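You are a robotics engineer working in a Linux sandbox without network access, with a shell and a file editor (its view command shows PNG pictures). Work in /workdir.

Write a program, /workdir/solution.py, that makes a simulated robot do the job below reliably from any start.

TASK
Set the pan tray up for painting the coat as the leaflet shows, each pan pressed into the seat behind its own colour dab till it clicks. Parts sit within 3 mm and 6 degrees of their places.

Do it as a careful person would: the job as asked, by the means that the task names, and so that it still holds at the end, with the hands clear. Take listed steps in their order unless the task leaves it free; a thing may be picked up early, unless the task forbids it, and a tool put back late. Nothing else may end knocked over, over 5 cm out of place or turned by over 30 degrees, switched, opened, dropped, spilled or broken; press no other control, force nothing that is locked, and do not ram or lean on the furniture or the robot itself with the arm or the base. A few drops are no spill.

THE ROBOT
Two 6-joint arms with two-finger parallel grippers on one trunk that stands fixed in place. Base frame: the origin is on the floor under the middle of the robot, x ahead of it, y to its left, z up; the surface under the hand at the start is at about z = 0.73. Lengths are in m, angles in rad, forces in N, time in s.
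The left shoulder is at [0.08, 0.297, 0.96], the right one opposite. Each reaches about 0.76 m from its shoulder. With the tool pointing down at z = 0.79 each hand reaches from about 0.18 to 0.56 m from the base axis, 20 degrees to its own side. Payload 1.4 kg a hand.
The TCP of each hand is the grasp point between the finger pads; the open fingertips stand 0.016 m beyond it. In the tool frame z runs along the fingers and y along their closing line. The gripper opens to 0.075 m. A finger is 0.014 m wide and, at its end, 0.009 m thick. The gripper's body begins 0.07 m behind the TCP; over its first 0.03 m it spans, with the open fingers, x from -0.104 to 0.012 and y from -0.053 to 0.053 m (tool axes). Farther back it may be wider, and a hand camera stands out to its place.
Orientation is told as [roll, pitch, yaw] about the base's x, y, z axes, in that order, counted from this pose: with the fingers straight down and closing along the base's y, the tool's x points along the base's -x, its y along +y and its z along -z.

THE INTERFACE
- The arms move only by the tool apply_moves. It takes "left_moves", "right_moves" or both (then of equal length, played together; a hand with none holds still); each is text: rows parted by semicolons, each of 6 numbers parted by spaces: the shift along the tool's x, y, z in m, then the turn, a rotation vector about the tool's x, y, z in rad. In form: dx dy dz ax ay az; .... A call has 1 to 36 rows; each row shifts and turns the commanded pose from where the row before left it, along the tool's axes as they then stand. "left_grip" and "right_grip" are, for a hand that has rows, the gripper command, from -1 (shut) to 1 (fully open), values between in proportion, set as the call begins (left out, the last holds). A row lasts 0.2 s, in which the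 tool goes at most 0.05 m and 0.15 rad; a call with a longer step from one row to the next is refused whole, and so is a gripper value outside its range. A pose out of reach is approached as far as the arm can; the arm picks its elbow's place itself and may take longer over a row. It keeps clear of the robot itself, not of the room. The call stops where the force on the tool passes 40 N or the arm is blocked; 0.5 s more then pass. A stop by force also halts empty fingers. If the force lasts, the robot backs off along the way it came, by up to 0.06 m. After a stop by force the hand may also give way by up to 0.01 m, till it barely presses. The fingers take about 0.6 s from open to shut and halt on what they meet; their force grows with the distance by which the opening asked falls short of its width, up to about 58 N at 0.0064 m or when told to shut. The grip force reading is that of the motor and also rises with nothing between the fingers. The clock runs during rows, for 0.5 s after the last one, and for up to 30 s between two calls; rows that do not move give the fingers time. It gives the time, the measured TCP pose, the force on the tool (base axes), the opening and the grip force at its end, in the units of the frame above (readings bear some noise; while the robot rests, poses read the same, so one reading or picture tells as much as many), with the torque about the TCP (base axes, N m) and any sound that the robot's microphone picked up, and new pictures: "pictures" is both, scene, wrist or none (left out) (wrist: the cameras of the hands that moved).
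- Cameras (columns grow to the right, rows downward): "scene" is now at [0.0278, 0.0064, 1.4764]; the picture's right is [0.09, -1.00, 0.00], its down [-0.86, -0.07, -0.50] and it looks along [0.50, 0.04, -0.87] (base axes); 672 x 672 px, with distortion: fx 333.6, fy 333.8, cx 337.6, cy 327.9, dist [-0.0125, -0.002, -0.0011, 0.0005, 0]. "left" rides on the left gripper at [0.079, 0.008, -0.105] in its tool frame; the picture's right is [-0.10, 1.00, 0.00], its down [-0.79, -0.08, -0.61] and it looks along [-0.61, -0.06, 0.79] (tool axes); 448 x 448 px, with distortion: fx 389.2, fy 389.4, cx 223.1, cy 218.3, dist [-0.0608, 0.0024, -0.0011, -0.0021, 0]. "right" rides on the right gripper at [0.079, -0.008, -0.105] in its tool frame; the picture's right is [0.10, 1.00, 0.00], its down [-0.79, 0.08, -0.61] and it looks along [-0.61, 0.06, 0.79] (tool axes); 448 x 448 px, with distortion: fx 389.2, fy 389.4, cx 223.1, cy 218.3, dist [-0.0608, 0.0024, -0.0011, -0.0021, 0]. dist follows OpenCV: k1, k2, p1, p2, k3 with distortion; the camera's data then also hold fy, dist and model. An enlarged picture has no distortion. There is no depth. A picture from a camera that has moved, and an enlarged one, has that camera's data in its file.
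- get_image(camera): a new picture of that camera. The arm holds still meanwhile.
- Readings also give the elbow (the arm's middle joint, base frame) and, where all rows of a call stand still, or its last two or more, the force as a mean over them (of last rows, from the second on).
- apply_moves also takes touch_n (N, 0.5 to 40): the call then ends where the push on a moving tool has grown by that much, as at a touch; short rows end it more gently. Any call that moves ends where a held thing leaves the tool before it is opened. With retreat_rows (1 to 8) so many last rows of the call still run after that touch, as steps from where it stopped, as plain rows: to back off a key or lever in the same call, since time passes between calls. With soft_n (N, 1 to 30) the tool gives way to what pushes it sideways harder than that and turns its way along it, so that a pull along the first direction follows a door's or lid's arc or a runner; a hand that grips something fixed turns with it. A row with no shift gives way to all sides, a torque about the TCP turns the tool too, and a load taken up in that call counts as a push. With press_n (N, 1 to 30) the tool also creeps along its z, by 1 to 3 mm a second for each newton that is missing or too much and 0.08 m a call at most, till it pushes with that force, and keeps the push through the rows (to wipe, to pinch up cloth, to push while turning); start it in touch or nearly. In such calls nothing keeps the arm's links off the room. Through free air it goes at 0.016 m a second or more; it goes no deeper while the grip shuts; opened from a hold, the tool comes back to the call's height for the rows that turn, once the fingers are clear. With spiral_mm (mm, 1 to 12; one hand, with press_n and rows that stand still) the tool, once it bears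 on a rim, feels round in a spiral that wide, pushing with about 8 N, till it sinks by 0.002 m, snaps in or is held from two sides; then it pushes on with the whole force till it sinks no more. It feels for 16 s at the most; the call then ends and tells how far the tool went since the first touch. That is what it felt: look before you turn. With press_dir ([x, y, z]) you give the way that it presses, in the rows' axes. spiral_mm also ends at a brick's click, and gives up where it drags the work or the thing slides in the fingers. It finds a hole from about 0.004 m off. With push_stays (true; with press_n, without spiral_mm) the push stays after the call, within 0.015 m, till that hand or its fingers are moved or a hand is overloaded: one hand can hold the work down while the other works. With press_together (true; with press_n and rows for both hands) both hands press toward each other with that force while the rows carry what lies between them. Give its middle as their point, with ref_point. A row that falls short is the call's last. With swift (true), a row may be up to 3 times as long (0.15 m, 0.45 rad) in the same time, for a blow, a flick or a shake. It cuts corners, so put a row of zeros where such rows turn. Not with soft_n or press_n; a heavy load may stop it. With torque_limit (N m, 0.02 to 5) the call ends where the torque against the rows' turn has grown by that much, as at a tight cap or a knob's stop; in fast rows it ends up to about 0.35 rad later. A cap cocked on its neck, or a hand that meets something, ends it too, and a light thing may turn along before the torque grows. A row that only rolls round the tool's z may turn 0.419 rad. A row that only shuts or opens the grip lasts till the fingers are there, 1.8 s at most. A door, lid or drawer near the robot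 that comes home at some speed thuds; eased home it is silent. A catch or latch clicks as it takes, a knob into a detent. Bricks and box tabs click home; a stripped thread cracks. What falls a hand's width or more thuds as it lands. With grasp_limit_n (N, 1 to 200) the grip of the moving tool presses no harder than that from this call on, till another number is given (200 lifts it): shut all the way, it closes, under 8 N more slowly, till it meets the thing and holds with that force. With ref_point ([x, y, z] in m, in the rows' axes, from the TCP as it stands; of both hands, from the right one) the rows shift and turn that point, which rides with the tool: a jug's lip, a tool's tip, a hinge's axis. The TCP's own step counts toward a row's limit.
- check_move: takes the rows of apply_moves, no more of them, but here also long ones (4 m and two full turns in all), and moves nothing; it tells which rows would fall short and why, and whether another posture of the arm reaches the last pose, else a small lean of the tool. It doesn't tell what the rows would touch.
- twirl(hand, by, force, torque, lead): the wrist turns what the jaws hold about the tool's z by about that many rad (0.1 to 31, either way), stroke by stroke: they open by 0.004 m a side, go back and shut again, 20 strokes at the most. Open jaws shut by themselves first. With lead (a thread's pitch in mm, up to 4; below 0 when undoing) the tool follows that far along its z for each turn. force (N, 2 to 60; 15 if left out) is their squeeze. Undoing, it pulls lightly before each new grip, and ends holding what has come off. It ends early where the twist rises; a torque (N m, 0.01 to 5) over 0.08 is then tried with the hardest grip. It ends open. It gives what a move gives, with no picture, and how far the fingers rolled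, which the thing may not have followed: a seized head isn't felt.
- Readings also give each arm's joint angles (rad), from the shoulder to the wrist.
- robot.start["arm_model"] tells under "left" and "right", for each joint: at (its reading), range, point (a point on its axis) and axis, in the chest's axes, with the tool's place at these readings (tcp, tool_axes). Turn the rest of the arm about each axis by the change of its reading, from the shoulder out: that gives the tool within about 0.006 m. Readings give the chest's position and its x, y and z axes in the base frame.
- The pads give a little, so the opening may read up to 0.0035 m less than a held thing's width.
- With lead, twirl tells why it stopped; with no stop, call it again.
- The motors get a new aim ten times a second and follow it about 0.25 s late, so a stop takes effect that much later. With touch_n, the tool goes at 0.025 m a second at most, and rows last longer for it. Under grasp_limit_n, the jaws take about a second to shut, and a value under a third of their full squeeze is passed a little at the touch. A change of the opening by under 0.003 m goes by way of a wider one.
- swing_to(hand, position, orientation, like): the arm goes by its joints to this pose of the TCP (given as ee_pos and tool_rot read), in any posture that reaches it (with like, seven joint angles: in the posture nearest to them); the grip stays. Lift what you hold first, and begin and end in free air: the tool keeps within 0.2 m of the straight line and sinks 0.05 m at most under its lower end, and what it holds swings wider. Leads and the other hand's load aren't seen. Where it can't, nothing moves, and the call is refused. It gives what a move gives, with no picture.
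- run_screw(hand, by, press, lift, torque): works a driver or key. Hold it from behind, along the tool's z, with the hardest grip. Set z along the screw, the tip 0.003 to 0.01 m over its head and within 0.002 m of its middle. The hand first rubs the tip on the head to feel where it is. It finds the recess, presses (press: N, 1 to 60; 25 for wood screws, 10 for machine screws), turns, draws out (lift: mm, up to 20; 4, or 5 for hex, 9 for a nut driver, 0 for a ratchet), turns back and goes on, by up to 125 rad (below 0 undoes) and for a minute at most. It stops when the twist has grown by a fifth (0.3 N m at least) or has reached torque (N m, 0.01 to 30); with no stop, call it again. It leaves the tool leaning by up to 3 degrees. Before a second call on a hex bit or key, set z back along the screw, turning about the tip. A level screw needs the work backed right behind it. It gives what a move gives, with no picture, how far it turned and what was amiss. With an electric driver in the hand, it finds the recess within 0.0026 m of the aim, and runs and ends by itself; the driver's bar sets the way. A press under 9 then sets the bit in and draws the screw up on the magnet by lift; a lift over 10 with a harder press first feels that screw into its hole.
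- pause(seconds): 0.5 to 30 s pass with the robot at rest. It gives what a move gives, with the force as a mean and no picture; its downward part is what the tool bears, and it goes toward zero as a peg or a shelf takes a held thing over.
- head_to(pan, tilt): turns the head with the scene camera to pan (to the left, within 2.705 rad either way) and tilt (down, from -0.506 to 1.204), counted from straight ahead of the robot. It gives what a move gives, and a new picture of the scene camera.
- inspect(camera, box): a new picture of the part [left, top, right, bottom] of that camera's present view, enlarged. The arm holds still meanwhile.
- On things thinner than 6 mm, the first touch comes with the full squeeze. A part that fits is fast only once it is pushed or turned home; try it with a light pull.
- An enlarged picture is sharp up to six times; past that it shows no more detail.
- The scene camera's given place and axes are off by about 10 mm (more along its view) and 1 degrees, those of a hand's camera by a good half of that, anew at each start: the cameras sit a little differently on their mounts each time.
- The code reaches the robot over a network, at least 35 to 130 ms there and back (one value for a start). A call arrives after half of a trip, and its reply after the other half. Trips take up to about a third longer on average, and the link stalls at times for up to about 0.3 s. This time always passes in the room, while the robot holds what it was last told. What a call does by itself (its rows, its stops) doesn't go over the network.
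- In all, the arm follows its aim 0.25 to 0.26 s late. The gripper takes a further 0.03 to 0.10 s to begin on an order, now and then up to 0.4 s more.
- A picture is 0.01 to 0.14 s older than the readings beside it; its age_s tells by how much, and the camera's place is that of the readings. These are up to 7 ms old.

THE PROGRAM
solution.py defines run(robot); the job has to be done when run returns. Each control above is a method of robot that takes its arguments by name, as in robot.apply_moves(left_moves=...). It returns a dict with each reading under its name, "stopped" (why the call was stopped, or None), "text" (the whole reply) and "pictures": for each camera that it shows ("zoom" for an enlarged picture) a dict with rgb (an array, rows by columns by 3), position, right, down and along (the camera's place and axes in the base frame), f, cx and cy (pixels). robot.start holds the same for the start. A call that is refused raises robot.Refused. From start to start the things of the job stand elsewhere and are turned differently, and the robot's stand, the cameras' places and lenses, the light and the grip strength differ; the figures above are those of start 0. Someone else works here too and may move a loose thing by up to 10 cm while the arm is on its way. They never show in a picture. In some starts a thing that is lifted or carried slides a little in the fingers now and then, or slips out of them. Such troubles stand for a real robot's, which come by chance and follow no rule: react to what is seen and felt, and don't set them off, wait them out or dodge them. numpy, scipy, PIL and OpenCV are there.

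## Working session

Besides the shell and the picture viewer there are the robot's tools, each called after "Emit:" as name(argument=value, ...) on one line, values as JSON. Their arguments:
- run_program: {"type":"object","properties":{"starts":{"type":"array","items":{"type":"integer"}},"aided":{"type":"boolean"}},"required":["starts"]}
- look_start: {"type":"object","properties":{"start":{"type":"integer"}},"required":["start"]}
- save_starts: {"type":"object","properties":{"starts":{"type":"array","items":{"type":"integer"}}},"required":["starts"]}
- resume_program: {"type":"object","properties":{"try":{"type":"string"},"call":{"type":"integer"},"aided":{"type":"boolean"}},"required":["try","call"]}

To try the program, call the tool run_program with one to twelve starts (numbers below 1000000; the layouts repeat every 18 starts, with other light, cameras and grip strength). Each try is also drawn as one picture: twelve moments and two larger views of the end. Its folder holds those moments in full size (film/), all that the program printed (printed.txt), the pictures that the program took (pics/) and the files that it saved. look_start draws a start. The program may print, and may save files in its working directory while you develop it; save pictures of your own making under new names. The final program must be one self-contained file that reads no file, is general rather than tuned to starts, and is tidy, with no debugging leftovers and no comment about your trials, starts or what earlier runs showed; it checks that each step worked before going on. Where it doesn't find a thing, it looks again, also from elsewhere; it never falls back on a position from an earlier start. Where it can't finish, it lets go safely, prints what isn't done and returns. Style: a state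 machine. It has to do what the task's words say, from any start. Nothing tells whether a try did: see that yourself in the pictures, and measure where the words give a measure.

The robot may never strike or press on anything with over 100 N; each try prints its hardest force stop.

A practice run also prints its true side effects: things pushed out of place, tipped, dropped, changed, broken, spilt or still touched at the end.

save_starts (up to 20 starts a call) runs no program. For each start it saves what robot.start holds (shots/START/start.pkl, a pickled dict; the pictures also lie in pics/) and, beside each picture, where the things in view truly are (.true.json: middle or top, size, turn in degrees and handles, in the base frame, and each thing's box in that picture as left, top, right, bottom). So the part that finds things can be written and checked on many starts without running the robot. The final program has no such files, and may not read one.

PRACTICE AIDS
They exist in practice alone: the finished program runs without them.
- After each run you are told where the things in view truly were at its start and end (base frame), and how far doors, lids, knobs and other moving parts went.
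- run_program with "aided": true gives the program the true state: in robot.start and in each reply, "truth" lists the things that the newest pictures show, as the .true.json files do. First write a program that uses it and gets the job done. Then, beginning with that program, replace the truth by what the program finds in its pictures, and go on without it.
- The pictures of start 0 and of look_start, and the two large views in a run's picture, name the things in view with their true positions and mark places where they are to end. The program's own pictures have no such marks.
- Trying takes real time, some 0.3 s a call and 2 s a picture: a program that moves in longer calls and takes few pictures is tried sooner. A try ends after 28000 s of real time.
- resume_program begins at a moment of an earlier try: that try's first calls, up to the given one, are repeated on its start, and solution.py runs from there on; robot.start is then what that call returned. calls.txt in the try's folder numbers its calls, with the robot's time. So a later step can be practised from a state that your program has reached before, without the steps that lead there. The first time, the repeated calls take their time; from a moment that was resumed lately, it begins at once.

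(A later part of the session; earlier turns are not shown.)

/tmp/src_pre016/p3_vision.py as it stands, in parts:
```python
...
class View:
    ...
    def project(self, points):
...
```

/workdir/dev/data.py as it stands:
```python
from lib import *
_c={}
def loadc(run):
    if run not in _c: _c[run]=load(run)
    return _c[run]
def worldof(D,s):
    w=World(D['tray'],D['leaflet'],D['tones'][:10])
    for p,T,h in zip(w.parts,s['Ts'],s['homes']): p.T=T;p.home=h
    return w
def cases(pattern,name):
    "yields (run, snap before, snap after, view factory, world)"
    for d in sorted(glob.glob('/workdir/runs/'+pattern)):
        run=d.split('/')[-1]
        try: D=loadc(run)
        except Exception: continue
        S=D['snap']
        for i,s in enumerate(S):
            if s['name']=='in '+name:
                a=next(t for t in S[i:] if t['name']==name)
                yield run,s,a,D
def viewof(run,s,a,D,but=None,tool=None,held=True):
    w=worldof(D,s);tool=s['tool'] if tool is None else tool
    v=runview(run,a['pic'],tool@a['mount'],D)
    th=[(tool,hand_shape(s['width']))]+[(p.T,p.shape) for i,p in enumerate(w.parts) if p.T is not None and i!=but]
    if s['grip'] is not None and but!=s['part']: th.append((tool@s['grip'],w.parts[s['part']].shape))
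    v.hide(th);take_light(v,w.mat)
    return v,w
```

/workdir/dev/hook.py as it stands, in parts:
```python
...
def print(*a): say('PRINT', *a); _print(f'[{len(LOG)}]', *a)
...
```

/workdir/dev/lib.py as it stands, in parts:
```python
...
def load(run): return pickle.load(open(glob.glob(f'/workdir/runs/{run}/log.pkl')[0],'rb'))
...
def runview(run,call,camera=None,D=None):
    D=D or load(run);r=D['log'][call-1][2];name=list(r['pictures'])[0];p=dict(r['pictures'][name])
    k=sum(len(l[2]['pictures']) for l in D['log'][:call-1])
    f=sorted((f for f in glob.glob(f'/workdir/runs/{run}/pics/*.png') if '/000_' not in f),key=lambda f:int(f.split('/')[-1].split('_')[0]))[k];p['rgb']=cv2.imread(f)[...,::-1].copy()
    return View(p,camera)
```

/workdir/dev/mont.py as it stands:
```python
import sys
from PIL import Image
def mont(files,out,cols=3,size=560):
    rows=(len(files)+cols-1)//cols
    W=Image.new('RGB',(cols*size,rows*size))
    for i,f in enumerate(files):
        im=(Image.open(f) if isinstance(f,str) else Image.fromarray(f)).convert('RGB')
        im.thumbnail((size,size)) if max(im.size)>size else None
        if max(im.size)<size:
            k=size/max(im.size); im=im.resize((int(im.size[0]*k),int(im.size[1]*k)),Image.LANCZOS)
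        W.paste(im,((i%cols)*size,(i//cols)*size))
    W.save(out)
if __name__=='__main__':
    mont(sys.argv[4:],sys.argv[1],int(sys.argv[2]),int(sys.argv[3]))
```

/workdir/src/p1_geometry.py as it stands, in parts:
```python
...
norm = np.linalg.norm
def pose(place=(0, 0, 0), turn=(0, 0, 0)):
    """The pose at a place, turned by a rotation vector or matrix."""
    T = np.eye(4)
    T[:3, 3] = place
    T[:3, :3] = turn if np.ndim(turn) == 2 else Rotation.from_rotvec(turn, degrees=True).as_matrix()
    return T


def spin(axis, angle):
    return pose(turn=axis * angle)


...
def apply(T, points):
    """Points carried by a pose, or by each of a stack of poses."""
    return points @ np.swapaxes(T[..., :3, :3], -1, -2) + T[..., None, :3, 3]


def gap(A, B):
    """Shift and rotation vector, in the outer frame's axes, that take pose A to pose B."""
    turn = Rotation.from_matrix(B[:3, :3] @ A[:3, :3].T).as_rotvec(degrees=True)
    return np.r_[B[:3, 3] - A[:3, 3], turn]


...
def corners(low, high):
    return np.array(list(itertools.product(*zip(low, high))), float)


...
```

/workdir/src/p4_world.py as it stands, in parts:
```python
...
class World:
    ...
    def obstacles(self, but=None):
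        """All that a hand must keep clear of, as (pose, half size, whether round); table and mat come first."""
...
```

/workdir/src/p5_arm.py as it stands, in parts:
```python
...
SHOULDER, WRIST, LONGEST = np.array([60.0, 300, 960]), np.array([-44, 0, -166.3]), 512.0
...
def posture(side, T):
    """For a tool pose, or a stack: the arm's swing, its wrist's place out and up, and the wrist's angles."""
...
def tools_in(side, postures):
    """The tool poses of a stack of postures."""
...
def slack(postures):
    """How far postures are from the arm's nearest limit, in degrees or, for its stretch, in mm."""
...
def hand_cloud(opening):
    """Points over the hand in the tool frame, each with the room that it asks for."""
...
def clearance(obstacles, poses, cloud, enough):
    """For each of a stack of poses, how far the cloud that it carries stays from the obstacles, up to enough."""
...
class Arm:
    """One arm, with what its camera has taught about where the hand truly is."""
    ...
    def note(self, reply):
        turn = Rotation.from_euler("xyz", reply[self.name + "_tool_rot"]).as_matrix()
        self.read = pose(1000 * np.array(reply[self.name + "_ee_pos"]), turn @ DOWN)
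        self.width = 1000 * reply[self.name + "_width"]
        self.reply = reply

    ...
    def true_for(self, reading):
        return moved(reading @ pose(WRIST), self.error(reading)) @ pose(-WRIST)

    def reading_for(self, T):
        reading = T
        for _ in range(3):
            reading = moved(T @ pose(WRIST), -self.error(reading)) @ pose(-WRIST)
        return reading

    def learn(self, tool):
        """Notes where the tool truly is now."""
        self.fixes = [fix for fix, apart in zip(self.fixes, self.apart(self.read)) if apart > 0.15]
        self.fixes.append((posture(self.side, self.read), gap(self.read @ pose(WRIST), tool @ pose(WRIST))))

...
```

```bash
cd /workdir/dev; cat > t33.py <<'E'
from t32 import *
G=pickle.load(open('/tmp/G.pkl','rb'))
rows=[]
for key,v in G.items():
    good=[x for x in v if x['q'][3]>0.9 and x['kind']=='bearing']
    if len(good)<5: continue
    side=1 if key[1]=='left' else -1
    def loc(x):
        e=gap(x['read'],x['true']);sw=posture(side,x['read'])[0];R=spin(Z,np.degrees(sw))[:3,:3]
        return np.r_[e[:3]@R,e[3:]@R]
    m=np.median([loc(x) for x in good],0)
    last=None
    for x in v:
        if last is not None and norm(x['q']-last)<0.15: continue
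        last=x['q']
        if x['q'][3]<0.72: rows.append((x['q'][3],key,x['call'],x['kind'][0],x['q'][4],slack(posture(side,x['read'])),(loc(x)-m).round(1),m.round(1)))
for r in sorted(rows,key=lambda r:r[0]): print(f'{r[0]:.2f}',r[1],r[2],r[3],f'q5 {r[4]:.2f} slack {r[5]:.0f}',r[6],r[7])
E
OMP_NUM_THREADS=1 python3 t33.py
```

```text
0.29 ('019_start5', 'right') 7 b q5 1.53 slack -4 [21.1  1.6 16.4  0.2 -5.  -0.4] [-0.5  3.1  0.8  0.4 -2.6  0.6]
0.32 ('019_start9', 'right') 7 b q5 1.49 slack -4 [-3.  -0.5 -0.1  0.4 -0.6 -0.1] [-2.6 -8.  -4.9 -0.4  1.6  2. ]
0.34 ('019_start3', 'right') 7 b q5 1.42 slack -3 [-11.7  -2.4  -7.6  -0.4   1.6   1.4] [-0.3 -3.7 -6.1 -2.4  1.9 -0.8]
0.35 ('015_start8', 'left') 65 b q5 1.38 slack -4 [18.2  1.  20.6  0.  -4.9 -0.1] [ 3.5 -4.8  0.2 -0.1 -2.2 -1.3]
0.35 ('019_start1', 'right') 7 b q5 1.44 slack -3 [-20.1  -2.4 -11.3   0.9   3.2   1.8] [ 1.4  2.5 -0.7 -4.3  1.5  2.2]
0.41 ('015_start6', 'left') 778 b q5 1.39 slack -2 [-9.  -1.9 -2.7  0.4  0.6 -0.1] [-1.6 -4.5  0.3 -0.3 -2.9  1.6]
0.44 ('015_start6', 'left') 817 b q5 1.38 slack -2 [-4.8  0.9 -0.2  0.4  0.2  0.2] [-1.6 -4.5  0.3 -0.3 -2.9  1.6]
0.44 ('015_start6', 'left') 709 s q5 1.31 slack -2 [-9.9  9.4  0.9 -1.5 -0.  -0.1] [-1.6 -4.5  0.3 -0.3 -2.9  1.6]
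0.49 ('019_start4', 'left') 10 b q5 1.41 slack -0 [ 1.6 -0.2 -1.9 -0.7 -0.8 -0.3] [-0.8 -1.8  0.1  1.1 -0.4 -2. ]
0.50 ('019_start5', 'right') 446 s q5 0.37 slack -0 [ 5.4 -9.3 22.8  1.7 -2.9 -0.3] [-0.5  3.1  0.8  0.4 -2.6  0.6]
0.52 ('019_start4', 'left') 774 b q5 0.86 slack 1 [-2.1  1.2  3.4 -0.2  0.9  0.2] [-0.8 -1.8  0.1  1.1 -0.4 -2. ]
0.55 ('015_start0', 'left') 473 b q5 1.02 slack 2 [-0.7  0.   0.4 -0.3 -0.6 -0.4] [-0.7 -2.4 -1.2 -0.5 -1.1  1.5]
0.56 ('019_start5', 'left') 331 b q5 1.28 slack 2 [-1.1  1.4 -1.1  0.  -0.8  0.4] [-1.1 -1.9  2.6 -0.6 -2.  -0.5]
0.56 ('015_start0', 'left') 419 b q5 1.06 slack 2 [-0.4  0.8  1.  -0.2 -0.7 -0.3] [-0.7 -2.4 -1.2 -0.5 -1.1  1.5]
0.56 ('019_start1', 'left') 917 b q5 0.91 slack 3 [ 0.2 -0.   2.1  0.2 -0.3  0.2] [-0.9 -4.9  2.  -0.3 -2.9  1.2]
0.57 ('015_start6', 'left') 125 b q5 1.20 slack 3 [-3.4  6.4  1.7  0.3  0.5  0. ] [-1.6 -4.5  0.3 -0.3 -2.9  1.6]
0.57 ('015_start6', 'left') 530 s q5 1.04 slack 3 [-2.4  2.9  4.1  0.2 -2.5 -0. ] [-1.6 -4.5  0.3 -0.3 -2.9  1.6]
0.57 ('019_start4', 'left') 261 s q5 1.15 slack 3 [-1.6  1.3 -0.8 -1.   0.2 -0.1] [-0.8 -1.8  0.1  1.1 -0.4 -2. ]
0.58 ('015_start6', 'left') 807 b q5 1.30 slack 3 [-3.6  0.4 -0.6  0.3  0.3  0.2] [-1.6 -4.5  0.3 -0.3 -2.9  1.6]
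0.59 ('015_start6', 'left') 704 s q5 1.53 slack -0 [ 5.3 21.8  7.4 -3.2  0.5  0. ] [-1.6 -4.5  0.3 -0.3 -2.9  1.6]
0.60 ('019_start5', 'left') 414 b q5 1.31 slack 4 [-1.  -0.7 -1.2  0.1 -0.5  0.2] [-1.1 -1.9  2.6 -0.6 -2.  -0.5]
0.60 ('019_start10', 'right') 247 b q5 1.17 slack 4 [ 2.4 -1.2  0.8 -0.3  1.2 -0. ] [-2.4 -1.1 -1.5  0.6 -0.7 -1.5]
0.61 ('019_start10', 'left') 10 b q5 1.35 slack 4 [ 0.7  0.1  2.4 -0.4 -0.5  0.6] [-4.5  6.  -4.7 -2.7  1.6 -3.1]
0.62 ('019_start5', 'left') 162 b q5 0.81 slack 5 [-0.8  0.7 -0.1 -0.1  0.1 -0.1] [-1.1 -1.9  2.6 -0.6 -2.  -0.5]
0.64 ('019_start4', 'left') 607 s q5 1.30 slack 6 [ 5.8 -1.8 -0.2  0.1 -1.  -0.1] [-0.8 -1.8  0.1  1.1 -0.4 -2. ]
0.65 ('015_start0', 'left') 143 b q5 1.21 slack 6 [-0.8  1.7 -0.1 -0.  -0.  -0. ] [-0.7 -2.4 -1.2 -0.5 -1.1  1.5]
0.65 ('015_start6', 'left') 734 b q5 1.26 slack 6 [-2.2  0.4 -0.7  0.1  0.3  0.1] [-1.6 -4.5  0.3 -0.3 -2.9  1.6]
0.65 ('019_start1', 'left') 382 b q5 0.87 slack 6 [-0.8  0.7  0.2  0.1  0.1  0.1] [-0.9 -4.9  2.  -0.3 -2.9  1.2]
0.66 ('015_start6', 'left') 792 b q5 1.29 slack 7 [-1.9 -1.4 -1.2  0.2  0.3 -0.1] [-1.6 -4.5  0.3 -0.3 -2.9  1.6]
0.66 ('015_start16', 'right') 337 s q5 1.00 slack 7 [-5.2 -0.1 -3.7 -1.4  1.4  0. ] [ 2.1 -0.3 -2.5 -0.7 -0.5  2.9]
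0.68 ('019_start1', 'left') 177 b q5 0.65 slack 8 [-1.7  0.8  2.8 -0.2 -0.2 -0.3] [-0.9 -4.9  2.  -0.3 -2.9  1.2]
0.68 ('019_start1', 'left') 290 b q5 1.23 slack 8 [-0.8  4.   0.7  0.7  0.4  0.2] [-0.9 -4.9  2.  -0.3 -2.9  1.2]
0.68 ('019_start10', 'right') 671 s q5 0.31 slack 8 [-0.6 -1.1  3.   1.6  2.4  0.1] [-2.4 -1.1 -1.5  0.6 -0.7 -1.5]
0.68 ('019_start1', 'left') 340 b q5 1.17 slack 8 [-2.2  3.   0.1  0.4  0.7 -0.2] [-0.9 -4.9  2.  -0.3 -2.9  1.2]
0.68 ('019_start1', 'left') 800 b q5 0.64 slack 8 [-2.4  0.9  2.8 -0.2  0.  -0. ] [-0.9 -4.9  2.  -0.3 -2.9  1.2]
0.68 ('019_start1', 'left') 255 s q5 1.27 slack 8 [ 0.1  7.4 -0.5 -0.3  0.9  0.1] [-0.9 -4.9  2.  -0.3 -2.9  1.2]
0.68 ('019_start3', 'left') 123 b q5 0.78 slack 8 [-0.3 -0.1 -0.1 -0.2  0.  -0.1] [-1.1 -1.9  2.   0.5 -1.7  1. ]
0.68 ('019_start3', 'right') 415 s q5 0.55 slack 8 [-4.5  2.7 -2.8  0.6  0.2  0.3] [-0.3 -3.7 -6.1 -2.4  1.9 -0.8]
0.68 ('019_start5', 'right') 591 s q5 1.19 slack 8 [-8.2  6.9  3.5  1.2 -2.1 -0.3] [-0.5  3.1  0.8  0.4 -2.6  0.6]
0.68 ('019_start5', 'left') 840 b q5 0.78 slack 8 [-1.4  0.   1.9 -0.4  0.7 -0.1] [-1.1 -1.9  2.6 -0.6 -2.  -0.5]
0.69 ('015_start16', 'left') 734 b q5 1.07 slack 8 [ 0.4  0.1  0.  -0.  -0.9 -0.6] [-6.2 -2.9 -5.3 -4.1 -1.4  2.7]
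0.69 ('019_start1', 'left') 405 b q5 0.86 slack 9 [-0.2  0.4 -1.   0.2  0.1  0.1] [-0.9 -4.9  2.  -0.3 -2.9  1.2]
0.69 ('019_start5', 'left') 201 s q5 1.27 slack 9 [-1.   2.3 -0.6 -1.1 -0.8  0.3] [-1.1 -1.9  2.6 -0.6 -2.  -0.5]
0.69 ('015_start6', 'left') 140 b q5 1.04 slack 9 [-1.9  2.8  1.3  0.7  1.6 -0.7] [-1.6 -4.5  0.3 -0.3 -2.9  1.6]
0.69 ('019_start4', 'right') 545 b q5 1.23 slack 9 [-1.6 -0.6 -0.8  0.1 -0.3  0.2] [-0.4  2.9  1.2 -0.6 -1.8  0.1]
0.70 ('019_start1', 'left') 107 b q5 0.76 slack 9 [ 1.4  2.4  5.2 -0.3 -0.7 -0.1] [-0.9 -4.9  2.  -0.3 -2.9  1.2]
0.70 ('019_start1', 'left') 880 b q5 1.16 slack 9 [-3.1  2.4  0.3  0.5  0.5 -0.1] [-0.9 -4.9  2.  -0.3 -2.9  1.2]
0.70 ('019_start1', 'right') 455 b q5 0.71 slack 10 [-2.   3.  -5.1 -0.2  0.  -0.6] [ 1.4  2.5 -0.7 -4.3  1.5  2.2]
0.70 ('019_start4', 'left') 311 b q5 0.96 slack 9 [ 0.6  1.5 -0.  -0.3 -0.2 -0. ] [-0.8 -1.8  0.1  1.1 -0.4 -2. ]
0.70 ('019_start4', 'right') 192 b q5 0.61 slack 10 [-1.7  2.4  2.4  0.1  0.2  0.2] [-0.4  2.9  1.2 -0.6 -1.8  0.1]
0.70 ('019_start5', 'right') 579 s q5 1.13 slack 9 [ 3.3  2.5  2.4  1.2 -2.1 -0.3] [-0.5  3.1  0.8  0.4 -2.6  0.6]
0.70 ('015_start16', 'left') 104 b q5 0.99 slack 9 [ 0.8  2.7  2.3 -0.2 -1.2 -1. ] [-6.2 -2.9 -5.3 -4.1 -1.4  2.7]
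0.70 ('019_start4', 'right') 833 b q5 0.61 slack 10 [-2.8  2.   3.3  0.4  0.7  0.1] [-0.4  2.9  1.2 -0.6 -1.8  0.1]
0.70 ('019_start4', 'left') 397 s q5 1.27 slack 10 [-3.   0.4  0.  -1.5 -1.  -0.1] [-0.8 -1.8  0.1  1.1 -0.4 -2. ]
0.70 ('019_start5', 'left') 416 b q5 0.97 slack 10 [ 0.4  1.1 -1.9 -0.2 -0.   0.2] [-1.1 -1.9  2.6 -0.6 -2.  -0.5]
0.71 ('019_start1', 'left') 315 b q5 0.96 slack 10 [-0.6  0.9 -0.5  0.1 -0.   0.1] [-0.9 -4.9  2.  -0.3 -2.9  1.2]
0.71 ('019_start10', 'left') 436 b q5 0.96 slack 10 [-2.2  1.5 -1.7  0.5  0.8 -0.3] [-4.5  6.  -4.7 -2.7  1.6 -3.1]
0.72 ('019_start4', 'left') 264 s q5 1.03 slack 10 [-1.  -0.2  0.4 -1.2  0.2 -0.1] [-0.8 -1.8  0.1  1.1 -0.4 -2. ]
0.72 ('019_start1', 'left') 338 b q5 0.97 slack 10 [-0.4 -0.2 -0.6  0.2 -0.   0. ] [-0.9 -4.9  2.  -0.3 -2.9  1.2]
```

```bash
cd /workdir/dev; cat t5.py; cat t1.py; ls ../runs/019_start5/ov_0005*; sed -n '/^\[4[0-9][0-9] /p' ../runs/019_start5/trace.txt | cut -c1-200 | tail -42
```

```text
from t1 import *
class FR: pass
def true_world(s):
    log,tr=survey(s);TR=pose(np.r_[np.array(tr['pan tray'][0]['centre'][:2])*1000,738])
    _,leaf,Ts=pickle.load(open(f'/tmp/world{s}.pkl','rb'))
    w=World(TR,leaf,[WHITE]*10)
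    for i,p in enumerate(w.parts):
        t=tr[truename(i,p)][1 if i==11 else 0];p.T=truthpose(t)
        if 3<t['tilt']<60:
            tips=pose(p.T[:3,3])@TIPS@pose(turn=p.T[:3,:3]);tips=tips[abs(tilt(tips)-t['tilt'])<2.1];p.T=tips[w.rise(p,tips).argmin()]
    r=FR();r.start=log[0][2]
    return w,[Arm(r,'left'),Arm(r,'right')]
def desc(leg):
    a,b=leg.start@leg.entry,leg.end@leg.hold
    return f"{leg.arm.name[0]} c{leg.cost:.1f} w{leg.width:.0f}/{leg.opening:.0f} lean {180-tilt(a):.0f} slack {slack(posture(leg.arm.side,a)):.0f},{slack(posture(leg.arm.side,b)):.0f}"+('' if leg.last else f' via {leg.end[:2,3].round(0)}')
if __name__=='__main__':
  for s in map(int,sys.argv[1:]):
    w,arms=true_world(s);print('L',s,w.tray[:2,3]);t0=time.time();out=[]
    for i,p in enumerate(w.parts):
        o=f'{i}:';t1=time.time()
        for k in range(3):
            leg=plan_leg(w,arms,p)
            if leg is None: o+=f' NONE {p.T[:3,3]}';break
            o+=' ['+desc(leg)+']';p.T=leg.end;p.relays+=1
            if leg.last: break
        p.T=p.goal
        if 'via' in o or 'NONE' in o or leg.cost>11 or len(sys.argv)==2: print('  ',o,f't{time.time()-t1:.0f}',flush=True)
    print('  t',round(time.time()-t0,1))
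from c4 import *
cams=pickle.load(open('cams.pkl','rb'))
NAMES=['white','lemon yellow','chestnut orange','crimson red','rose pink','violet','ultramarine blue','olive green','umber brown','black']
def truename(i,p): return NAMES[i]+' pan' if i<10 else ['steel dipper','steel dipper','mixing dish','black brush rest','blue sable brush','yellow sable brush'][i-10]
def truthpose(t):
    return pose(np.array(t['centre'])*1000,Z*(90 if 'sable' in t['name'] else t['yaw']+90))
def world_for(s):
    log,tr=survey(s);TR=pose(np.r_[np.array(tr['pan tray'][0]['centre'][:2])*1000,738])
    vs=[View(log[i][2]['pictures']['zoom'],cams[s]) for i in (3,4)]
    w=World(TR,find_leaflet(vs,TR),[WHITE]*10);take_light(vs[0],TR);take_light(vs[1],TR);w=World(TR,w.leaflet,read_dabs(vs[0],TR))
    return log,tr,vs,w
if __name__=='__main__':
  ims=[]
  for s in map(int,sys.argv[1:]):
    t0=time.time();log,tr,vs,w=world_for(s)
    v0=View(log[2][2]['pictures']['scene']);T=find_tray(v0);t1=time.time()
    w.search(vs)
    L=inv(w.tray)@w.leaflet
    out=f'{s} t {t1-t0:.1f} {time.time()-t1:.1f} tray {None if T is None else gap(w.tray,T).round(0)} leaf {L[:3,3].round(0)} {Rotation.from_matrix(L[:3,:3]).as_euler("xyz",degrees=True).round(0)}'
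    errs=[]
    for i,p in enumerate(w.parts):
        if p.T is None: out+=f'\n    MISSING {p.name}';continue
        t=min(tr[truename(i,p)],key=lambda t:norm(truthpose(t)[:3,3]-p.T[:3,3]));g=gap(likest(p.shape,truthpose(t),p.T),p.T);tt=t['tilt']%90
        errs.append(norm(g[:3]))
        if norm(g[:3])>3 or abs(g[5])>5 or abs(tilt(p.T)-tt)>3: out+=f'\n    {p.name} {g.round(1)} tilt {tilt(p.T):.0f} true {tt}'
    print(out,'max',np.round(max(errs),1),flush=True)
    pickle.dump((w.tray,w.leaflet,[p.T for p in w.parts]),open(f'/tmp/world{s}.pkl','wb'))
    ims+=[draw(v,[(p.shape,p.T) for p in w.parts if p.T is not None]+[(LEAFLET,w.leaflet)]) for v in vs]
  mont(ims[:4],'/tmp/a.png',2,800)
../runs/019_start5/ov_0005_start0.jpg
../runs/019_start5/ov_0005_start1.jpg
[426 t602.5]   sink 7 miss [ 0.4  0.2 -1.3] lead [ -2.4   0.8 -13.4] Fz 2.9
[428 t605.3]   secure pan 4 of the front row catches 10 clicked 10
[429 t613.7] == back dipper at [ 779. -263.  745.] tilt 1: right c47.9 w38/52 lean 54,55 slack -8,68 
[431 t620.7]   spot 0.67 d [0. 0. 0. 0. 0. 0.] err [ 12.2 -21.3  20.4   5.2  -5.6  -0.6]
[434 t628.4] survey tray [565.71  56.33] missing [] doubted []
[434 t628.4] == back dipper at [ 779. -263.  745.] tilt 2: right c48.0 w38/52 lean 54,55 slack -6,54 
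[436 t644.1]   spot 0.33 d [0. 0. 0. 0. 0. 0.] err [ 12.2 -21.3  20.4   5.2  -5.6  -0.6]
[439 t651.7] survey tray [565.71  56.33] missing [] doubted []
[439 t651.7] == back dipper at [ 780. -263.  745.] tilt 0: right c47.3 w38/52 lean 55,55 slack -5,68 
[441 t665.0]   spot 0.27 d [0. 0. 0. 0. 0. 0.] err [ 12.2 -21.3  20.4   5.2  -5.6  -0.6]
[444 t672.6] survey tray [565.71  56.33] missing [] doubted []
[444 t672.6] == back dipper at [ 780. -263.  745.] tilt 0: right c47.7 w38/52 lean 55,55 slack -7,68 
[446 t685.9]   spot 0.80 d [ -9.  -22.2  -8.3  -2.8   0.2   0. ] err [  3.7 -37.1  13.5   2.4  -5.4  -0.4]
[447 t688.2] PRINT back dipper: the right hand does not get to its aim
[450 t692.4]   recover
[453 t699.2] survey tray [565.71  56.33] missing [] doubted []
[453 t699.2]   choose
[453 t699.2] PRINT back dipper: no hand can get hold of it
[453 t699.2]   recover
[455 t699.2] survey tray [565.71  56.33] missing [] doubted []
[455 t699.2]   choose
[455 t699.2] PRINT back dipper: no hand can get hold of it
[455 t699.2]   recover
[457 t699.2] survey tray [565.71  56.33] missing [] doubted []
[457 t699.2] == front dipper at [ 375. -109.  751.] tilt 23: right c8.5 w38/52 lean 14,30 slack 16,45 
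[460 t723.2]   spot 0.90 d [0. 0. 0. 0. 0. 0.] err [  8.4 -28.3  17.4   4.   -5.5  -0.5]
[464 t733.8] survey tray [565.71  56.33] missing [] doubted []
[464 t733.8] == front dipper at [ 375. -109.  751.] tilt 23: right c8.5 w38/52 lean 14,30 slack 16,45 
[467 t748.9]   spot 0.69 d [-14.   -6.5 -15.1   0.    0.    0. ] err [ -5.6 -34.8   2.3   3.9  -5.5  -0.5]
[470 t752.0]   spot 0.84 d [-0.9  3.3 -3.2  0.   0.   0. ] err [ -6.5 -31.5  -0.9   3.9  -5.5  -0.5]
[476 t759.2] PRINT front dipper: the fingers did not close on it
[478 t761.8]   recover
[482 t771.5] survey tray [565.71  56.33] missing [] doubted []
[482 t771.5] == front dipper at [ 361. -106.  752.] tilt 27: left c9.0 w38/52 lean 19,30 slack 32,3 
[484 t785.1]   spot 0.48 d [-7.6  1.1 -3.9  0.   0.  -0. ] err [  3.5 -19.5  -1.3  -1.   -1.5  -0.9]
[484 t785.1] == front dipper at [ 361. -106.  748.] tilt 11: left c9.2 w38/52 lean 19,30 slack 30,3 
[486 t788.7]   spot 0.48 d [-1.5 -2.1 -2.   0.  -0.   0. ] err [  3.3 -21.8  -2.6  -1.   -1.5  -0.9]
[490 t793.5] PRINT front dipper: the left hand does not get to its aim
[493 t797.2]   recover
[496 t803.9] survey tray [565.71  56.33] missing [] doubted []
[496 t803.9] == front dipper at [ 356. -104.  749.] tilt 12: right c8.8 w38/52 lean 19,30 slack 36,45 
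[498 t815.4]   spot 0.53 d [-32.   -1.1   0.4   0.   -0.   -0. ] err [-22.7 -25.1  18.    4.8  -5.5  -0.5]
```

View /workdir/runs/019_start5/ov_0005_start1.jpg

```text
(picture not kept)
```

```bash
cd /workdir/dev; ls /tmp/world*.pkl | wc -l; sed -i "s/return w,\[Arm(r,'left'),Arm(r,'right')\]/return w,[Arm('left',r.start,None),Arm('right',r.start,None)]/" t5.py; (OMP_NUM_THREADS=1 timeout 560 python3 t5.py 0 1 2 3 4 5 6 7 8 > /tmp/o1 2>&1 &) ; OMP_NUM_THREADS=1 timeout 560 python3 t5.py 9 10 11 12 13 14 15 16 17 > /tmp/o2 2>&1; sleep 20; cat /tmp/o1 /tmp/o2 | cut -c1-200
```

```text
18
L 0 [450.  30.]
   10: [r c15.7 w38/52 lean 40 slack 13,53 via [300.  30.]] [r c2.0 w38/52 lean 0 slack 44,20] t4
  t 10.6
L 1 [550.  30.]
   0: [l c19.7 w24/38 lean 30 slack 3,37] t1
   1: [l c15.1 w24/38 lean 30 slack 39,23] t0
   2: [l c21.0 w24/38 lean 30 slack 56,9] t0
   3: [l c25.3 w24/38 lean 40 slack 45,29] t2
   4: [l c29.4 w24/38 lean 0 slack 32,52 via [400. 170.]] [r c26.0 w24/38 lean 40 slack 58,20] t2
   8: [l c14.6 w24/38 lean 30 slack 36,45] t0
   9: [l c15.1 w24/38 lean 30 slack 77,23] t0
   10: [r c12.5 w38/52 lean 30 slack 71,15] t1
   11: [r c26.6 w38/52 lean 50 slack 7,50 via [400.  10.]] [r c4.9 w38/52 lean 20 slack 65,25] t4
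   13: [r c27.9 w8/43 lean 50 slack 10,48 via [400. 190.]] [l c2.0 w8/22 lean 10 slack 60,40] t7
  t 19.0
L 2 [500. 130.]
   10: [r c13.3 w38/52 lean 30 slack 69,13] t2
   13: [r c18.4 w8/22 lean 45 slack 12,58 via [350. 170.]] [l c0.9 w8/22 lean 0 slack 55,40] t2
  t 8.4
L 3 [550.  80.]
   0: [l c14.0 w24/38 lean 30 slack 53,51] t0
   1: [l c14.6 w24/38 lean 30 slack 37,41] t0
   2: [l c14.8 w24/38 lean 30 slack 37,28] t0
   3: [l c17.1 w24/38 lean 30 slack 59,14] t0
   4: [l c25.2 w24/38 lean 40 slack 45,36] t2
   8: [l c14.7 w24/38 lean 30 slack 30,65] t0
   9: [l c11.5 w24/38 lean 20 slack 57,12] t0
   10: [r c19.4 w38/52 lean 40 slack 61,36] t0
   11: [r c19.9 w38/52 lean 40 slack 17,79] t2
   13: [r c5.6 w8/22 lean 0 slack 22,30 via [400.   0.]] [l c1.2 w8/22 lean 0 slack 37,26] t2
  t 9.2
L 4 [550. -20.]
   0: [l c15.1 w24/38 lean 30 slack 77,19] t0
   1: [l c25.2 w24/38 lean 40 slack 48,41] t2
   2: [l c25.8 w24/38 lean 40 slack 46,22] t2
   3: [l c28.8 w24/38 lean 0 slack 34,51 via [400. 160.]] [r c25.4 w24/38 lean 40 slack 61,27] t2
   4: [l c27.8 w24/38 lean 0 slack 28,44 via [400.  80.]] [r c23.1 w24/38 lean 30 slack 64,7] t2
   7: [l c14.7 w24/38 lean 30 slack 36,38] t0
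   8: [l c16.7 w24/38 lean 30 slack 22,15] t0
   9: [l c15.0 w34/48 lean 0 slack 20,41 via [400.  80.]] [r c8.9 w24/38 lean 20 slack 56,22] t2
   11: [r c16.6 w38/52 lean 40 slack 27,59 via [400.   0.]] [r c3.9 w38/52 lean 10 slack 35,15] t2
  t 14.3
L 5 [550.  80.]
   0: [l c14.0 w24/38 lean 30 slack 75,51] t0
   1: [l c14.6 w24/38 lean 30 slack 37,41] t0
   2: [l c14.8 w24/38 lean 30 slack 57,28] t0
   3: [l c17.1 w24/38 lean 30 slack 59,14] t0
   4: [l c25.2 w24/38 lean 40 slack 45,36] t1
   8: [l c22.9 w34/48 lean 40 slack 33,55 via [400.   0.]] [l c8.4 w24/38 lean 20 slack 60,30] t2
   9: [l c11.6 w24/38 lean 20 slack 31,12] t0
   10: [l c16.8 w38/52 lean 24 slack 22,20] t1
   11: [r c39.0 w38/52 lean 55 slack 6,57 via [400.  80.]] [r c10.2 w38/52 lean 30 slack 64,47] t2
   13: [r c14.5 w54/68 lean 38 slack 24,48 via [400. 160.]] [l c1.2 w8/22 lean 0 slack 46,26] t2
  t 10.8
L 6 [500.  80.]
   4: [l c13.9 w34/48 lean 20 slack 43,8] t0
   13: [r c6.9 w8/22 lean 20 slack 24,55 via [350.  80.]] [l c1.0 w8/22 lean 0 slack 51,37] t2
  t 8.0
L 7 [400.  30.]
  t 6.5
L 8 [450. -20.]
   3: [l c13.6 w24/38 lean 0 slack 52,55 via [300.  80.]] [r c8.3 w24/38 lean 20 slack 53,34] t3
   4: [l c13.1 w24/38 lean 0 slack 49,47 via [300.   0.]] [r c7.6 w34/48 lean 10 slack 56,12] t3
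  t 11.2
L 9 [450.  80.]
   11: [r c11.6 w38/52 lean 30 slack 13,74] t3
   13: [r c5.0 w8/22 lean 0 slack 40,44 via [300.   0.]] [l c0.9 w8/22 lean 0 slack 48,45] t3
  t 11.6
L 10 [500. -20.]
   1: [l c11.5 w34/48 lean 20 slack 40,10] t0
   2: [l c15.0 w24/38 lean 30 slack 29,26] t0
   3: [l c19.5 w24/38 lean 0 slack 44,50 via [350.  80.]] [r c14.7 w24/38 lean 30 slack 61,31] t2
   4: [l c15.9 w24/38 lean 0 slack 41,32 via [350. -80.]] [r c10.7 w34/48 lean 20 slack 44,12] t2
   8: [l c12.9 w24/38 lean 20 slack 7,18] t0
   9: [l c10.6 w24/38 lean 0 slack 21,41 via [350.   0.]] [r c4.9 w34/48 lean 10 slack 52,25] t3
   11: [r c14.5 w38/52 lean 34 slack 19,47 via [350.   0.]] [r c1.4 w38/52 lean 0 slack 43,28] t3
   13: [r c29.1 w8/43 lean 50 slack 9,57 via [365. 160.]] [l c1.2 w8/22 lean 0 slack 54,26] t7
  t 21.8
L 11 [550.  30.]
   0: [l c14.0 w24/38 lean 30 slack 75,37] t0
   1: [l c15.1 w24/38 lean 30 slack 34,23] t0
   2: [l c21.0 w24/38 lean 30 slack 56,9] t0
   3: [l c25.3 w24/38 lean 40 slack 45,29] t2
   4: [l c29.4 w24/38 lean 0 slack 32,50 via [400. 150.]] [r c26.0 w24/38 lean 40 slack 62,20] t2
   8: [l c14.6 w24/38 lean 30 slack 36,45] t0
   9: [l c15.1 w24/38 lean 30 slack 77,23] t0
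   10: [r c11.5 w38/52 lean 24 slack 24,15] t1
   13: [r c9.7 w8/22 lean 20 slack 9,28 via [400.  10.]] [l c2.0 w8/22 lean 10 slack 49,40] t2
  t 10.9
L 12 [350.  30.]
  t 6.5
L 13 [400.  80.]
  t 7.1
L 14 [450.  80.]
   11: [r c15.4 w38/52 lean 40 slack 17,46 via [300. -20.]] [r c1.4 w38/52 lean 0 slack 50,28] t4
   13: [r c6.8 w8/22 lean 20 slack 27,52 via [300.  80.]] [l c0.9 w8/22 lean 0 slack 54,45] t2
  t 11.7
L 15 [550.  30.]
   0: [l c14.0 w24/38 lean 30 slack 52,37] t0
   1: [l c15.1 w24/38 lean 30 slack 40,23] t0
   2: [l c21.0 w24/38 lean 30 slack 56,9] t0
   3: [l c25.3 w24/38 lean 40 slack 45,29] t2
   4: [l c29.4 w24/38 lean 0 slack 32,50 via [400. 150.]] [r c26.0 w24/38 lean 40 slack 62,20] t2
   8: [l c14.6 w24/38 lean 30 slack 36,45] t0
   9: [l c15.1 w24/38 lean 30 slack 77,23] t0
   10: [r c30.1 w38/52 lean 44 slack 14,52 via [400.  70.]] [r c12.5 w38/52 lean 30 slack 65,15] t3
  t 10.0
L 16 [450. -20.]
   3: [l c13.6 w24/38 lean 0 slack 52,51 via [300.  20.]] [r c8.3 w24/38 lean 20 slack 56,34] t3
   4: [l c13.1 w24/38 lean 0 slack 49,49 via [300.  20.]] [r c7.6 w34/48 lean 10 slack 55,12] t3
  t 10.6
L 17 [450. -20.]
   3: [l c13.6 w24/38 lean 0 slack 52,55 via [300.  80.]] [r c8.3 w24/38 lean 20 slack 53,34] t3
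   4: [l c13.1 w24/38 lean 0 slack 49,47 via [300.   0.]] [r c7.6 w34/48 lean 10 slack 56,12] t3
   12: [r c13.5 w52/66 lean 30 slack 18,54] t2
  t 11.7
```

```bash
cd /workdir; awk -F'[][ ]' '$2>=36 && $2<=80' runs/019_start12/trace.txt | cut -c1-200;  awk -F'[][ ]' '$2>=255 && $2<=272' runs/019_start12/trace.txt | cut -c1-200 | head -20; ls runs/019_start12/ov_00[3-6]*
```

```text
[37 t94.8]   spot 0.44 d [0. 0. 0. 0. 0. 0.] err [-13.   -3.1  -0.8   0.7  -0.8   2.4]
[40 t101.3] survey tray [338.39  26.78] missing [] doubted []
[40 t101.3] == pan 2 of the back row at [209. 215. 745.] tilt 0: left c4.4 w24/38 lean 0,0 slack 22,40 
[42 t117.4]   spot 0.45 d [ 0.8  0.6  0.3 -0.2  0.1 -0. ] err [-11.8  -2.   -0.6   0.6  -0.7   2.4]
[44 t119.9]   spot 0.00 d [0. 0. 0. 0. 0. 0.] err [-11.8  -2.   -0.6   0.6  -0.7   2.4]
[44 t119.9] PRINT pan 2 of the back row: it is not where it was
[45 t122.5]   recover
[48 t128.0] survey tray [338.39  26.78] missing [] doubted []
[48 t128.0] == pan 2 of the back row at [209. 215. 745.] tilt 0: left c7.4 w24/38 lean 0,0 slack 22,40 
[50 t146.9]   spot 0.48 d [ 0.5 -0.2 -0.2 -0.2  0.1 -0. ] err [-10.9  -1.7  -0.9   0.4  -0.6   2.4]
[52 t149.5]   spot 0.00 d [0. 0. 0. 0. 0. 0.] err [-10.9  -1.7  -0.9   0.4  -0.6   2.4]
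[52 t149.5] PRINT pan 2 of the back row: it is not where it was
[53 t152.1]   recover
[56 t157.7] survey tray [338.39  26.78] missing [] doubted []
[56 t157.7] == pan 2 of the back row at [209. 215. 745.] tilt 0: left c10.4 w24/38 lean 0,0 slack 22,40 
[58 t174.5]   spot 0.39 d [0. 0. 0. 0. 0. 0.] err [-10.9  -1.7  -0.9   0.4  -0.6   2.4]
[61 t181.1] survey tray [338.39  26.78] missing [] doubted []
[61 t181.1] == pan 2 of the back row at [264.   6. 785.] tilt 88: left c20.2 w34/48 lean 48,40 slack 27,39 via [459. 206. 745.]
[63 t217.4]   bearing 0.79 d [-7.9  1.  -1.9  0.4  1.7 -0.7] 
[63 t217.4]   spot 0.41 d [-7.9  1.  -1.9  0.4  1.7 -0.7] err [-14.6  -2.4  -2.1   1.    0.9   1.7]
[66 t227.6] survey tray [338.39  26.78] missing [] doubted []
[66 t227.6]   choose
[66 t227.6] PRINT pan 2 of the back row: no hand can get hold of it
[66 t227.6]   recover
[68 t227.6] survey tray [338.39  26.78] missing [] doubted []
[68 t227.6]   choose
[68 t227.6] PRINT pan 2 of the back row: no hand can get hold of it
[68 t227.6]   recover
[70 t227.6] survey tray [338.39  26.78] missing [] doubted []
[70 t227.6] == pan 3 of the back row at [284. 273. 745.] tilt 1: left c2.8 w24/38 lean 1,0 slack 36,37 
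[72 t282.9]   spot 0.99 d [-0.3 -0.9  0.6 -0.4  0.2 -0. ] err [-11.6  -3.    0.4   0.1  -0.4   2.4]
[74 t284.9]   spot 1.00 d [ 0.3  0.4  0.2  0.  -0.1 -0. ] err [-11.5  -2.7   0.6   0.1  -0.5   2.4]
[79 t289.5]   feel 0.98 w 22.5 grip-plan [-0.9 -0.1 -0.1 -0.  -0.9 -0.1]
[255 t536.6]   feel 0.84 w 32.5 grip-plan [-1.4 -0.2  0.3  0.   0.2 -0.2]
[257 t540.9]   feel 0.79 w 32.5 grip-plan [-1.7 -0.2  0.7  0.1  0.1 -0.2]
[257 t540.9]   bearing 0.88 d [ 0.3  1.1 -0.4  0.   0.1  0.1] off [ 1.8 -0.4 23.  -0.7 -0.7  0.1]
[259 t543.1]   feel 0.84 w 32.5 grip-plan [-1.8 -0.2  0.8  0.1 -0.  -0.2]
[259 t543.1]   bearing 0.88 d [ 0.5  0.4  0.4  0.1 -0.1 -0. ] off [ 0.6  0.9  9.9 -0.  -0.1 -0. ]
[265 t550.3]   MOVE {} F [0.7, -0.4, 1.7] w 0.0325  heard: snap
[265 t550.3]   sink 6 miss [-0.  -0.3 -0.4] lead [-0.1 -0.2 -1.5] Fz 1.7
[265 t550.3]   pressed: clicked True offers 0
[269 t554.0]   bearing 0.87 d [-0.2 -0.8 -0.8 -0.1 -0.2 -0. ] 
[269 t554.0]   check 0.98 off [-0.2 -0.3 -1.  -0.7 -0.   0. ] home True
[269 t554.0] == back dipper at [ 447. -223.  753.] tilt 1: right c1.2 w38/52 lean 1,0 slack 44,42 
[269 t554.0] PRINT back dipper: the left arm has no free way
[269 t554.0]   recover
[269 t554.0] survey tray [338.39  26.78] missing [] doubted []
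[269 t554.0] PRINT back dipper: the left arm has no free way
[269 t554.0]   recover
[269 t554.0] survey tray [338.39  26.78] missing [] doubted []
[269 t554.0] PRINT back dipper: the left arm has no free way
[269 t554.0]   recover
[269 t554.0] survey tray [338.39  26.78] missing [] doubted []
runs/019_start12/ov_0035_check.jpg
runs/019_start12/ov_0035_tray.jpg
runs/019_start12/ov_0037_spot.jpg
runs/019_start12/ov_0040_survey0.jpg
runs/019_start12/ov_0040_survey1.jpg
runs/019_start12/ov_0042_spot.jpg
runs/019_start12/ov_0044_spot.jpg
runs/019_start12/ov_0048_survey0.jpg
runs/019_start12/ov_0048_survey1.jpg
runs/019_start12/ov_0050_spot.jpg
runs/019_start12/ov_0052_spot.jpg
runs/019_start12/ov_0056_survey0.jpg
runs/019_start12/ov_0056_survey1.jpg
runs/019_start12/ov_0058_spot.jpg
runs/019_start12/ov_0061_survey0.jpg
runs/019_start12/ov_0061_survey1.jpg
runs/019_start12/ov_0063_spot.jpg
runs/019_start12/ov_0063_tray.jpg
runs/019_start12/ov_0066_survey0.jpg
runs/019_start12/ov_0066_survey1.jpg
runs/019_start12/ov_0068_survey0.jpg
runs/019_start12/ov_0068_survey1.jpg
```

```bash
cd /workdir/dev; python3 mont.py /tmp/m.jpg 3 600 ../runs/019_start12/ov_00{37_spot,42_spot,44_spot,40_survey0,61_survey0,61_survey1}.jpg
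```

```text
(no output)
```

View /tmp/m.jpg

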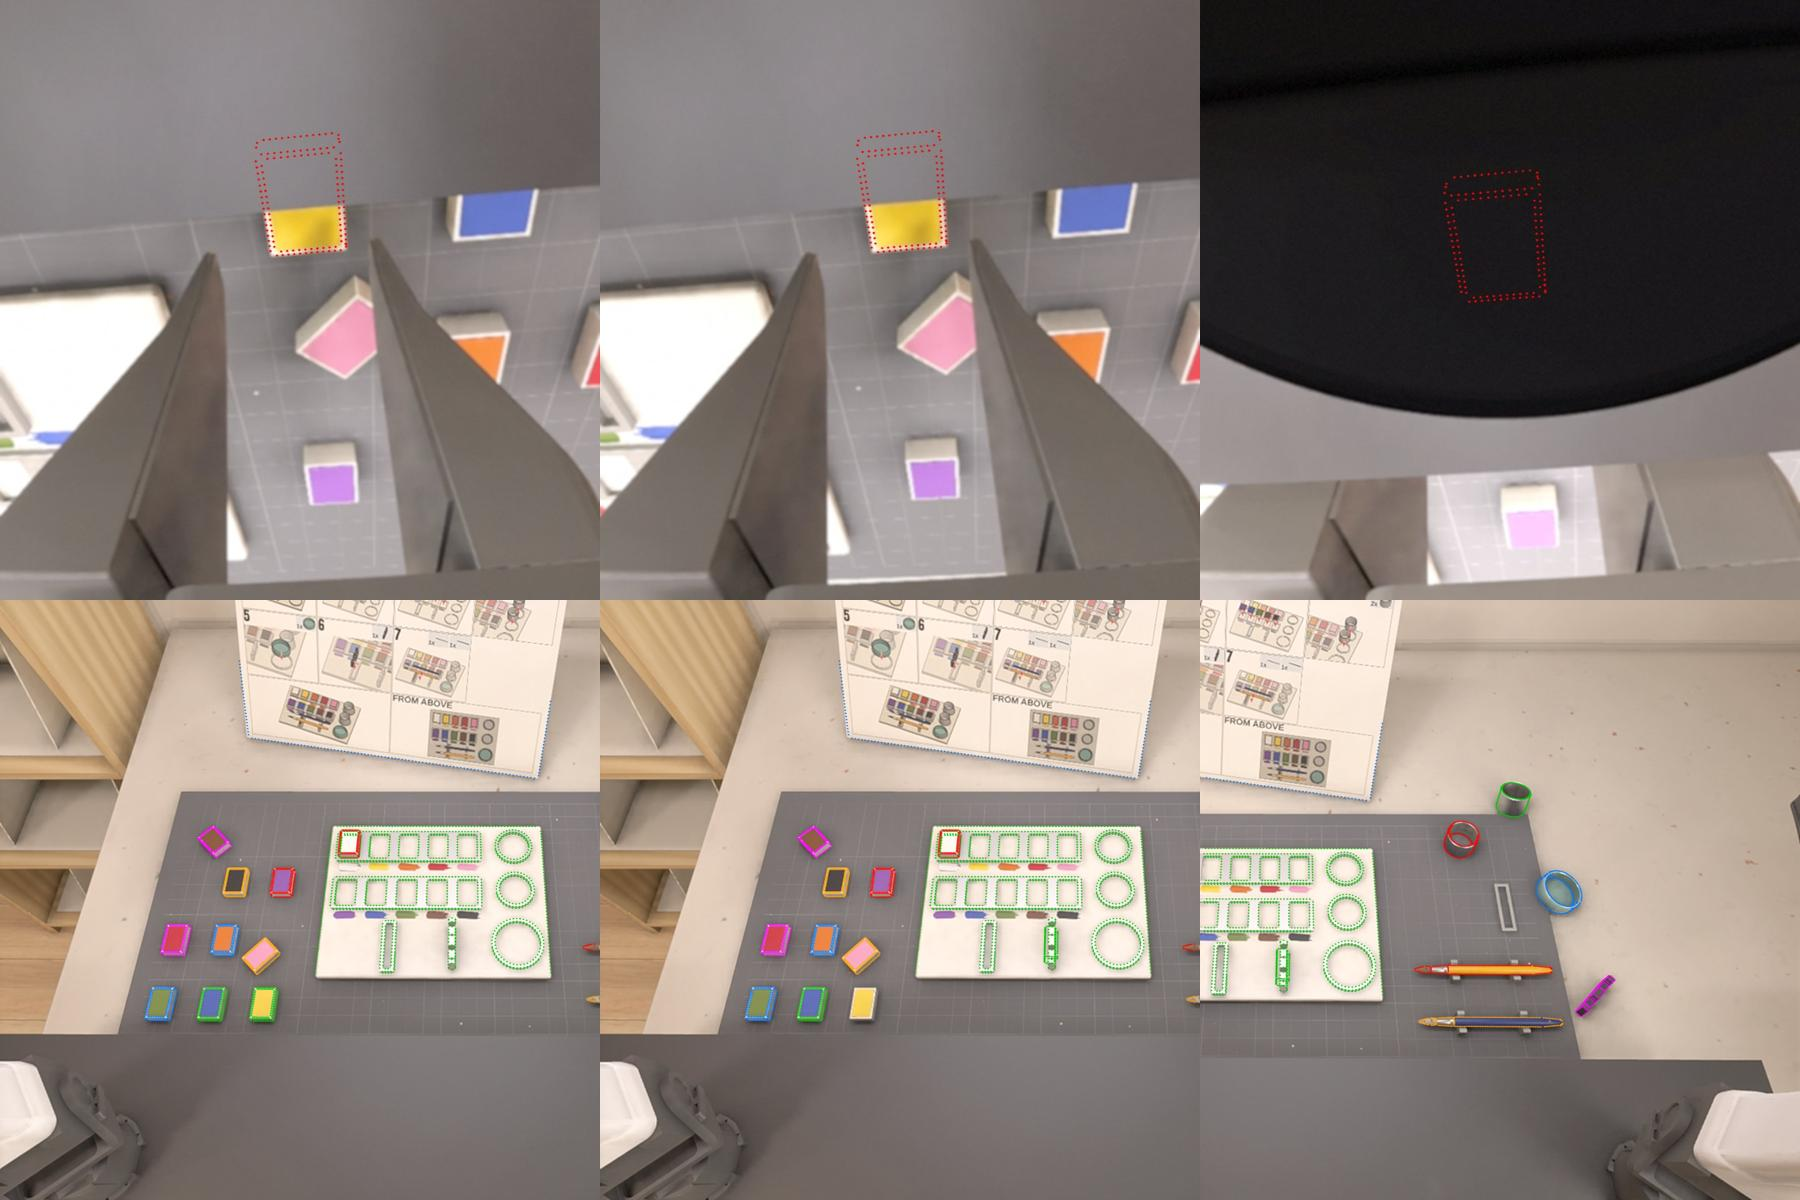

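```bash
cd /workdir/dev; cat > t34.py <<'E'
from data import *
from t30 import readpose
D=loadc('019_start12');S=D['snap'];L=D['log']
s=next(x for x in S if x['call']==269 and x['name']=='in choose')
w=worldof(D,s)
st=pickle.load(open('/workdir/shots/12/start.pkl','rb'))
arm=Arm('left',st,None)
r=next(L[k][2] for k in range(268,0,-1) if 'left_moves' in L[k][1]);arm.note(r);arm.learn(s['tool'])
print(arm.read,posture(1,arm.read),slack(posture(1,arm.read)),posture(1,arm.reading_for(arm.rest)),slack(posture(1,arm.reading_for(arm.rest))))
ob=w.obstacles();cloud=hand_cloud(arm.width)
start,aim=arm.read,arm.reading_for(arm.rest)
ends=posture(1,np.array([start,aim]));part=np.linspace(0,1,20);slope=start[2,3]+part*(aim[2,3]-start[2,3])
for lift,pull in itertools.product((0,40,80,160),(0,60,-50)):
    postures=np.linspace(*ends,len(part));postures[:,1]-=pull*np.sin(np.pi*part)
    postures[:,2]+=np.maximum(slope,slope.min()+lift)-tools_in(1,postures)[:,2,3]
    postures[:,1]=np.minimum(postures[:,1],np.sqrt(LONGEST**2-postures[:,2]**2))
    path=np.array([arm.true_for(T) for T in tools_in(1,postures)])
    print(lift,pull,clearance(ob,path,cloud,18).round(0),slack(postures).min())
for k,o in enumerate(ob):
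    c=clearance([o],path,cloud,18)
    if c.min()<10: print(k,o[0][:3,3],o[1],c.round(0))
E
OMP_NUM_THREADS=1 python3 t34.py
```

```text
[[  0.05   1.    -0.03 352.4 ]
 [  1.    -0.05  -0.   -11.1 ]
 [ -0.    -0.03  -1.   805.1 ]
 [  0.     0.     0.     1.  ]] [ -0.88 442.25  85.54   3.16   0.02   0.74] 29.568555132873733 [  0.61 246.79 265.24   3.17   0.     0.65] 9.659089467116447
0 0 [ 15.  18.  18.  18.  18.  18.  18.  18.  18.  18.  18.  18.  18.  18.   6.  13.  -3. -25. -17.   9.] 9.659089467116447
0 60 [ 15.  18.  18.  18.  18.  18.  18.  18.  18.  18.  18.  18.  18.  18.  18.  18.   8. -17.  -8.   9.] 9.659089467116447
0 -50 [ 15.  18.  18.  18.  18.  18.  18.  18.  18.  18.  18.  18.  18.  18.  -3. -10. -12. -32. -24.   9.] 9.659089467116447
40 0 [ 18.  18.  18.  18.  18.  18.  18.  18.  18.  18.  18.  18.  18.  18.   6.  13.  -3. -25. -17.   9.] 9.659089467116447
40 60 [ 18.  18.  18.  18.  18.  18.  18.  18.  18.  18.  18.  18.  18.  18.  18.  18.   8. -17.  -8.   9.] 9.659089467116447
40 -50 [ 18.  18.  18.  18.  18.  18.  18.  18.  18.  18.  18.  18.  18.  18.  -3. -10. -12. -32. -24.   9.] 9.659089467116447
80 0 [ 18.  18.  18.  18.  18.  18.  18.  18.  18.  18.  18.  18.  18.  18.   6.  13.  -3. -25. -17.   9.] 9.659089467116447
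80 60 [ 18.  18.  18.  18.  18.  18.  18.  18.  18.  18.  18.  18.  18.  18.  18.  18.   8. -17.  -8.   9.] 9.659089467116447
80 -50 [ 18.  18.  18.  18.  18.  18.  18.  18.  18.  18.  18.  18.  18.  18.  -3. -10. -12. -32. -24.   9.] 9.659089467116447
160 0 [ 18.  18.  18.  18.  18.  18.  18.  18.  18.  18.  18.  18.  18.  18.   6.  13.  -3. -25. -17.   9.] -6.735167768597323
160 60 [ 18.  18.  18.  18.  18.  18.  18.  18.  18.  18.  18.  18.  18.  18.  18.  18.   8. -17.  -8.   9.] -6.735167768597323
160 -50 [ 18.  18.  18.  18.  18.  18.  18.  18.  18.  18.  18.  18.  18.  18.  -3. -10. -12. -32. -24.   9.] -6.735167768597323
38 [640.11 565.82 938.  ] (300, 100, 400) [ 18.  18.  18.  18.  18.  18.  18.  18.  18.  18.  18.  18.  18.  18.  -3. -10. -12. -32. -24.   9.]
```

```bash
cd /workdir/dev; cat > t35.py <<'E'
from data import *
ims=[]
for s in (12,5,7,4):
    run=f'019_start{s}';D=loadc(run);v=runview(run,3,None,D);v.camera=D['mend']@v.told
    im=cv2.resize(v.rgb,None,fx=1.5,fy=1.5)
    B=D['tray']@pose((300,540,200));c=corners((-300,-100,-400),(300,100,400))
    for i,j in itertools.combinations(range(8),2):
        if (c[i]!=c[j]).sum()==1:
            p=v.project(apply(B,np.linspace(c[i],c[j],30)))*1.5
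            cv2.polylines(im,[p.astype(np.int32)],False,(255,0,0),1)
    ims.append(im)
mont(ims,'/tmp/m.jpg',2,900)
E
OMP_NUM_THREADS=1 python3 t35.py
```

```text
(no output)
```

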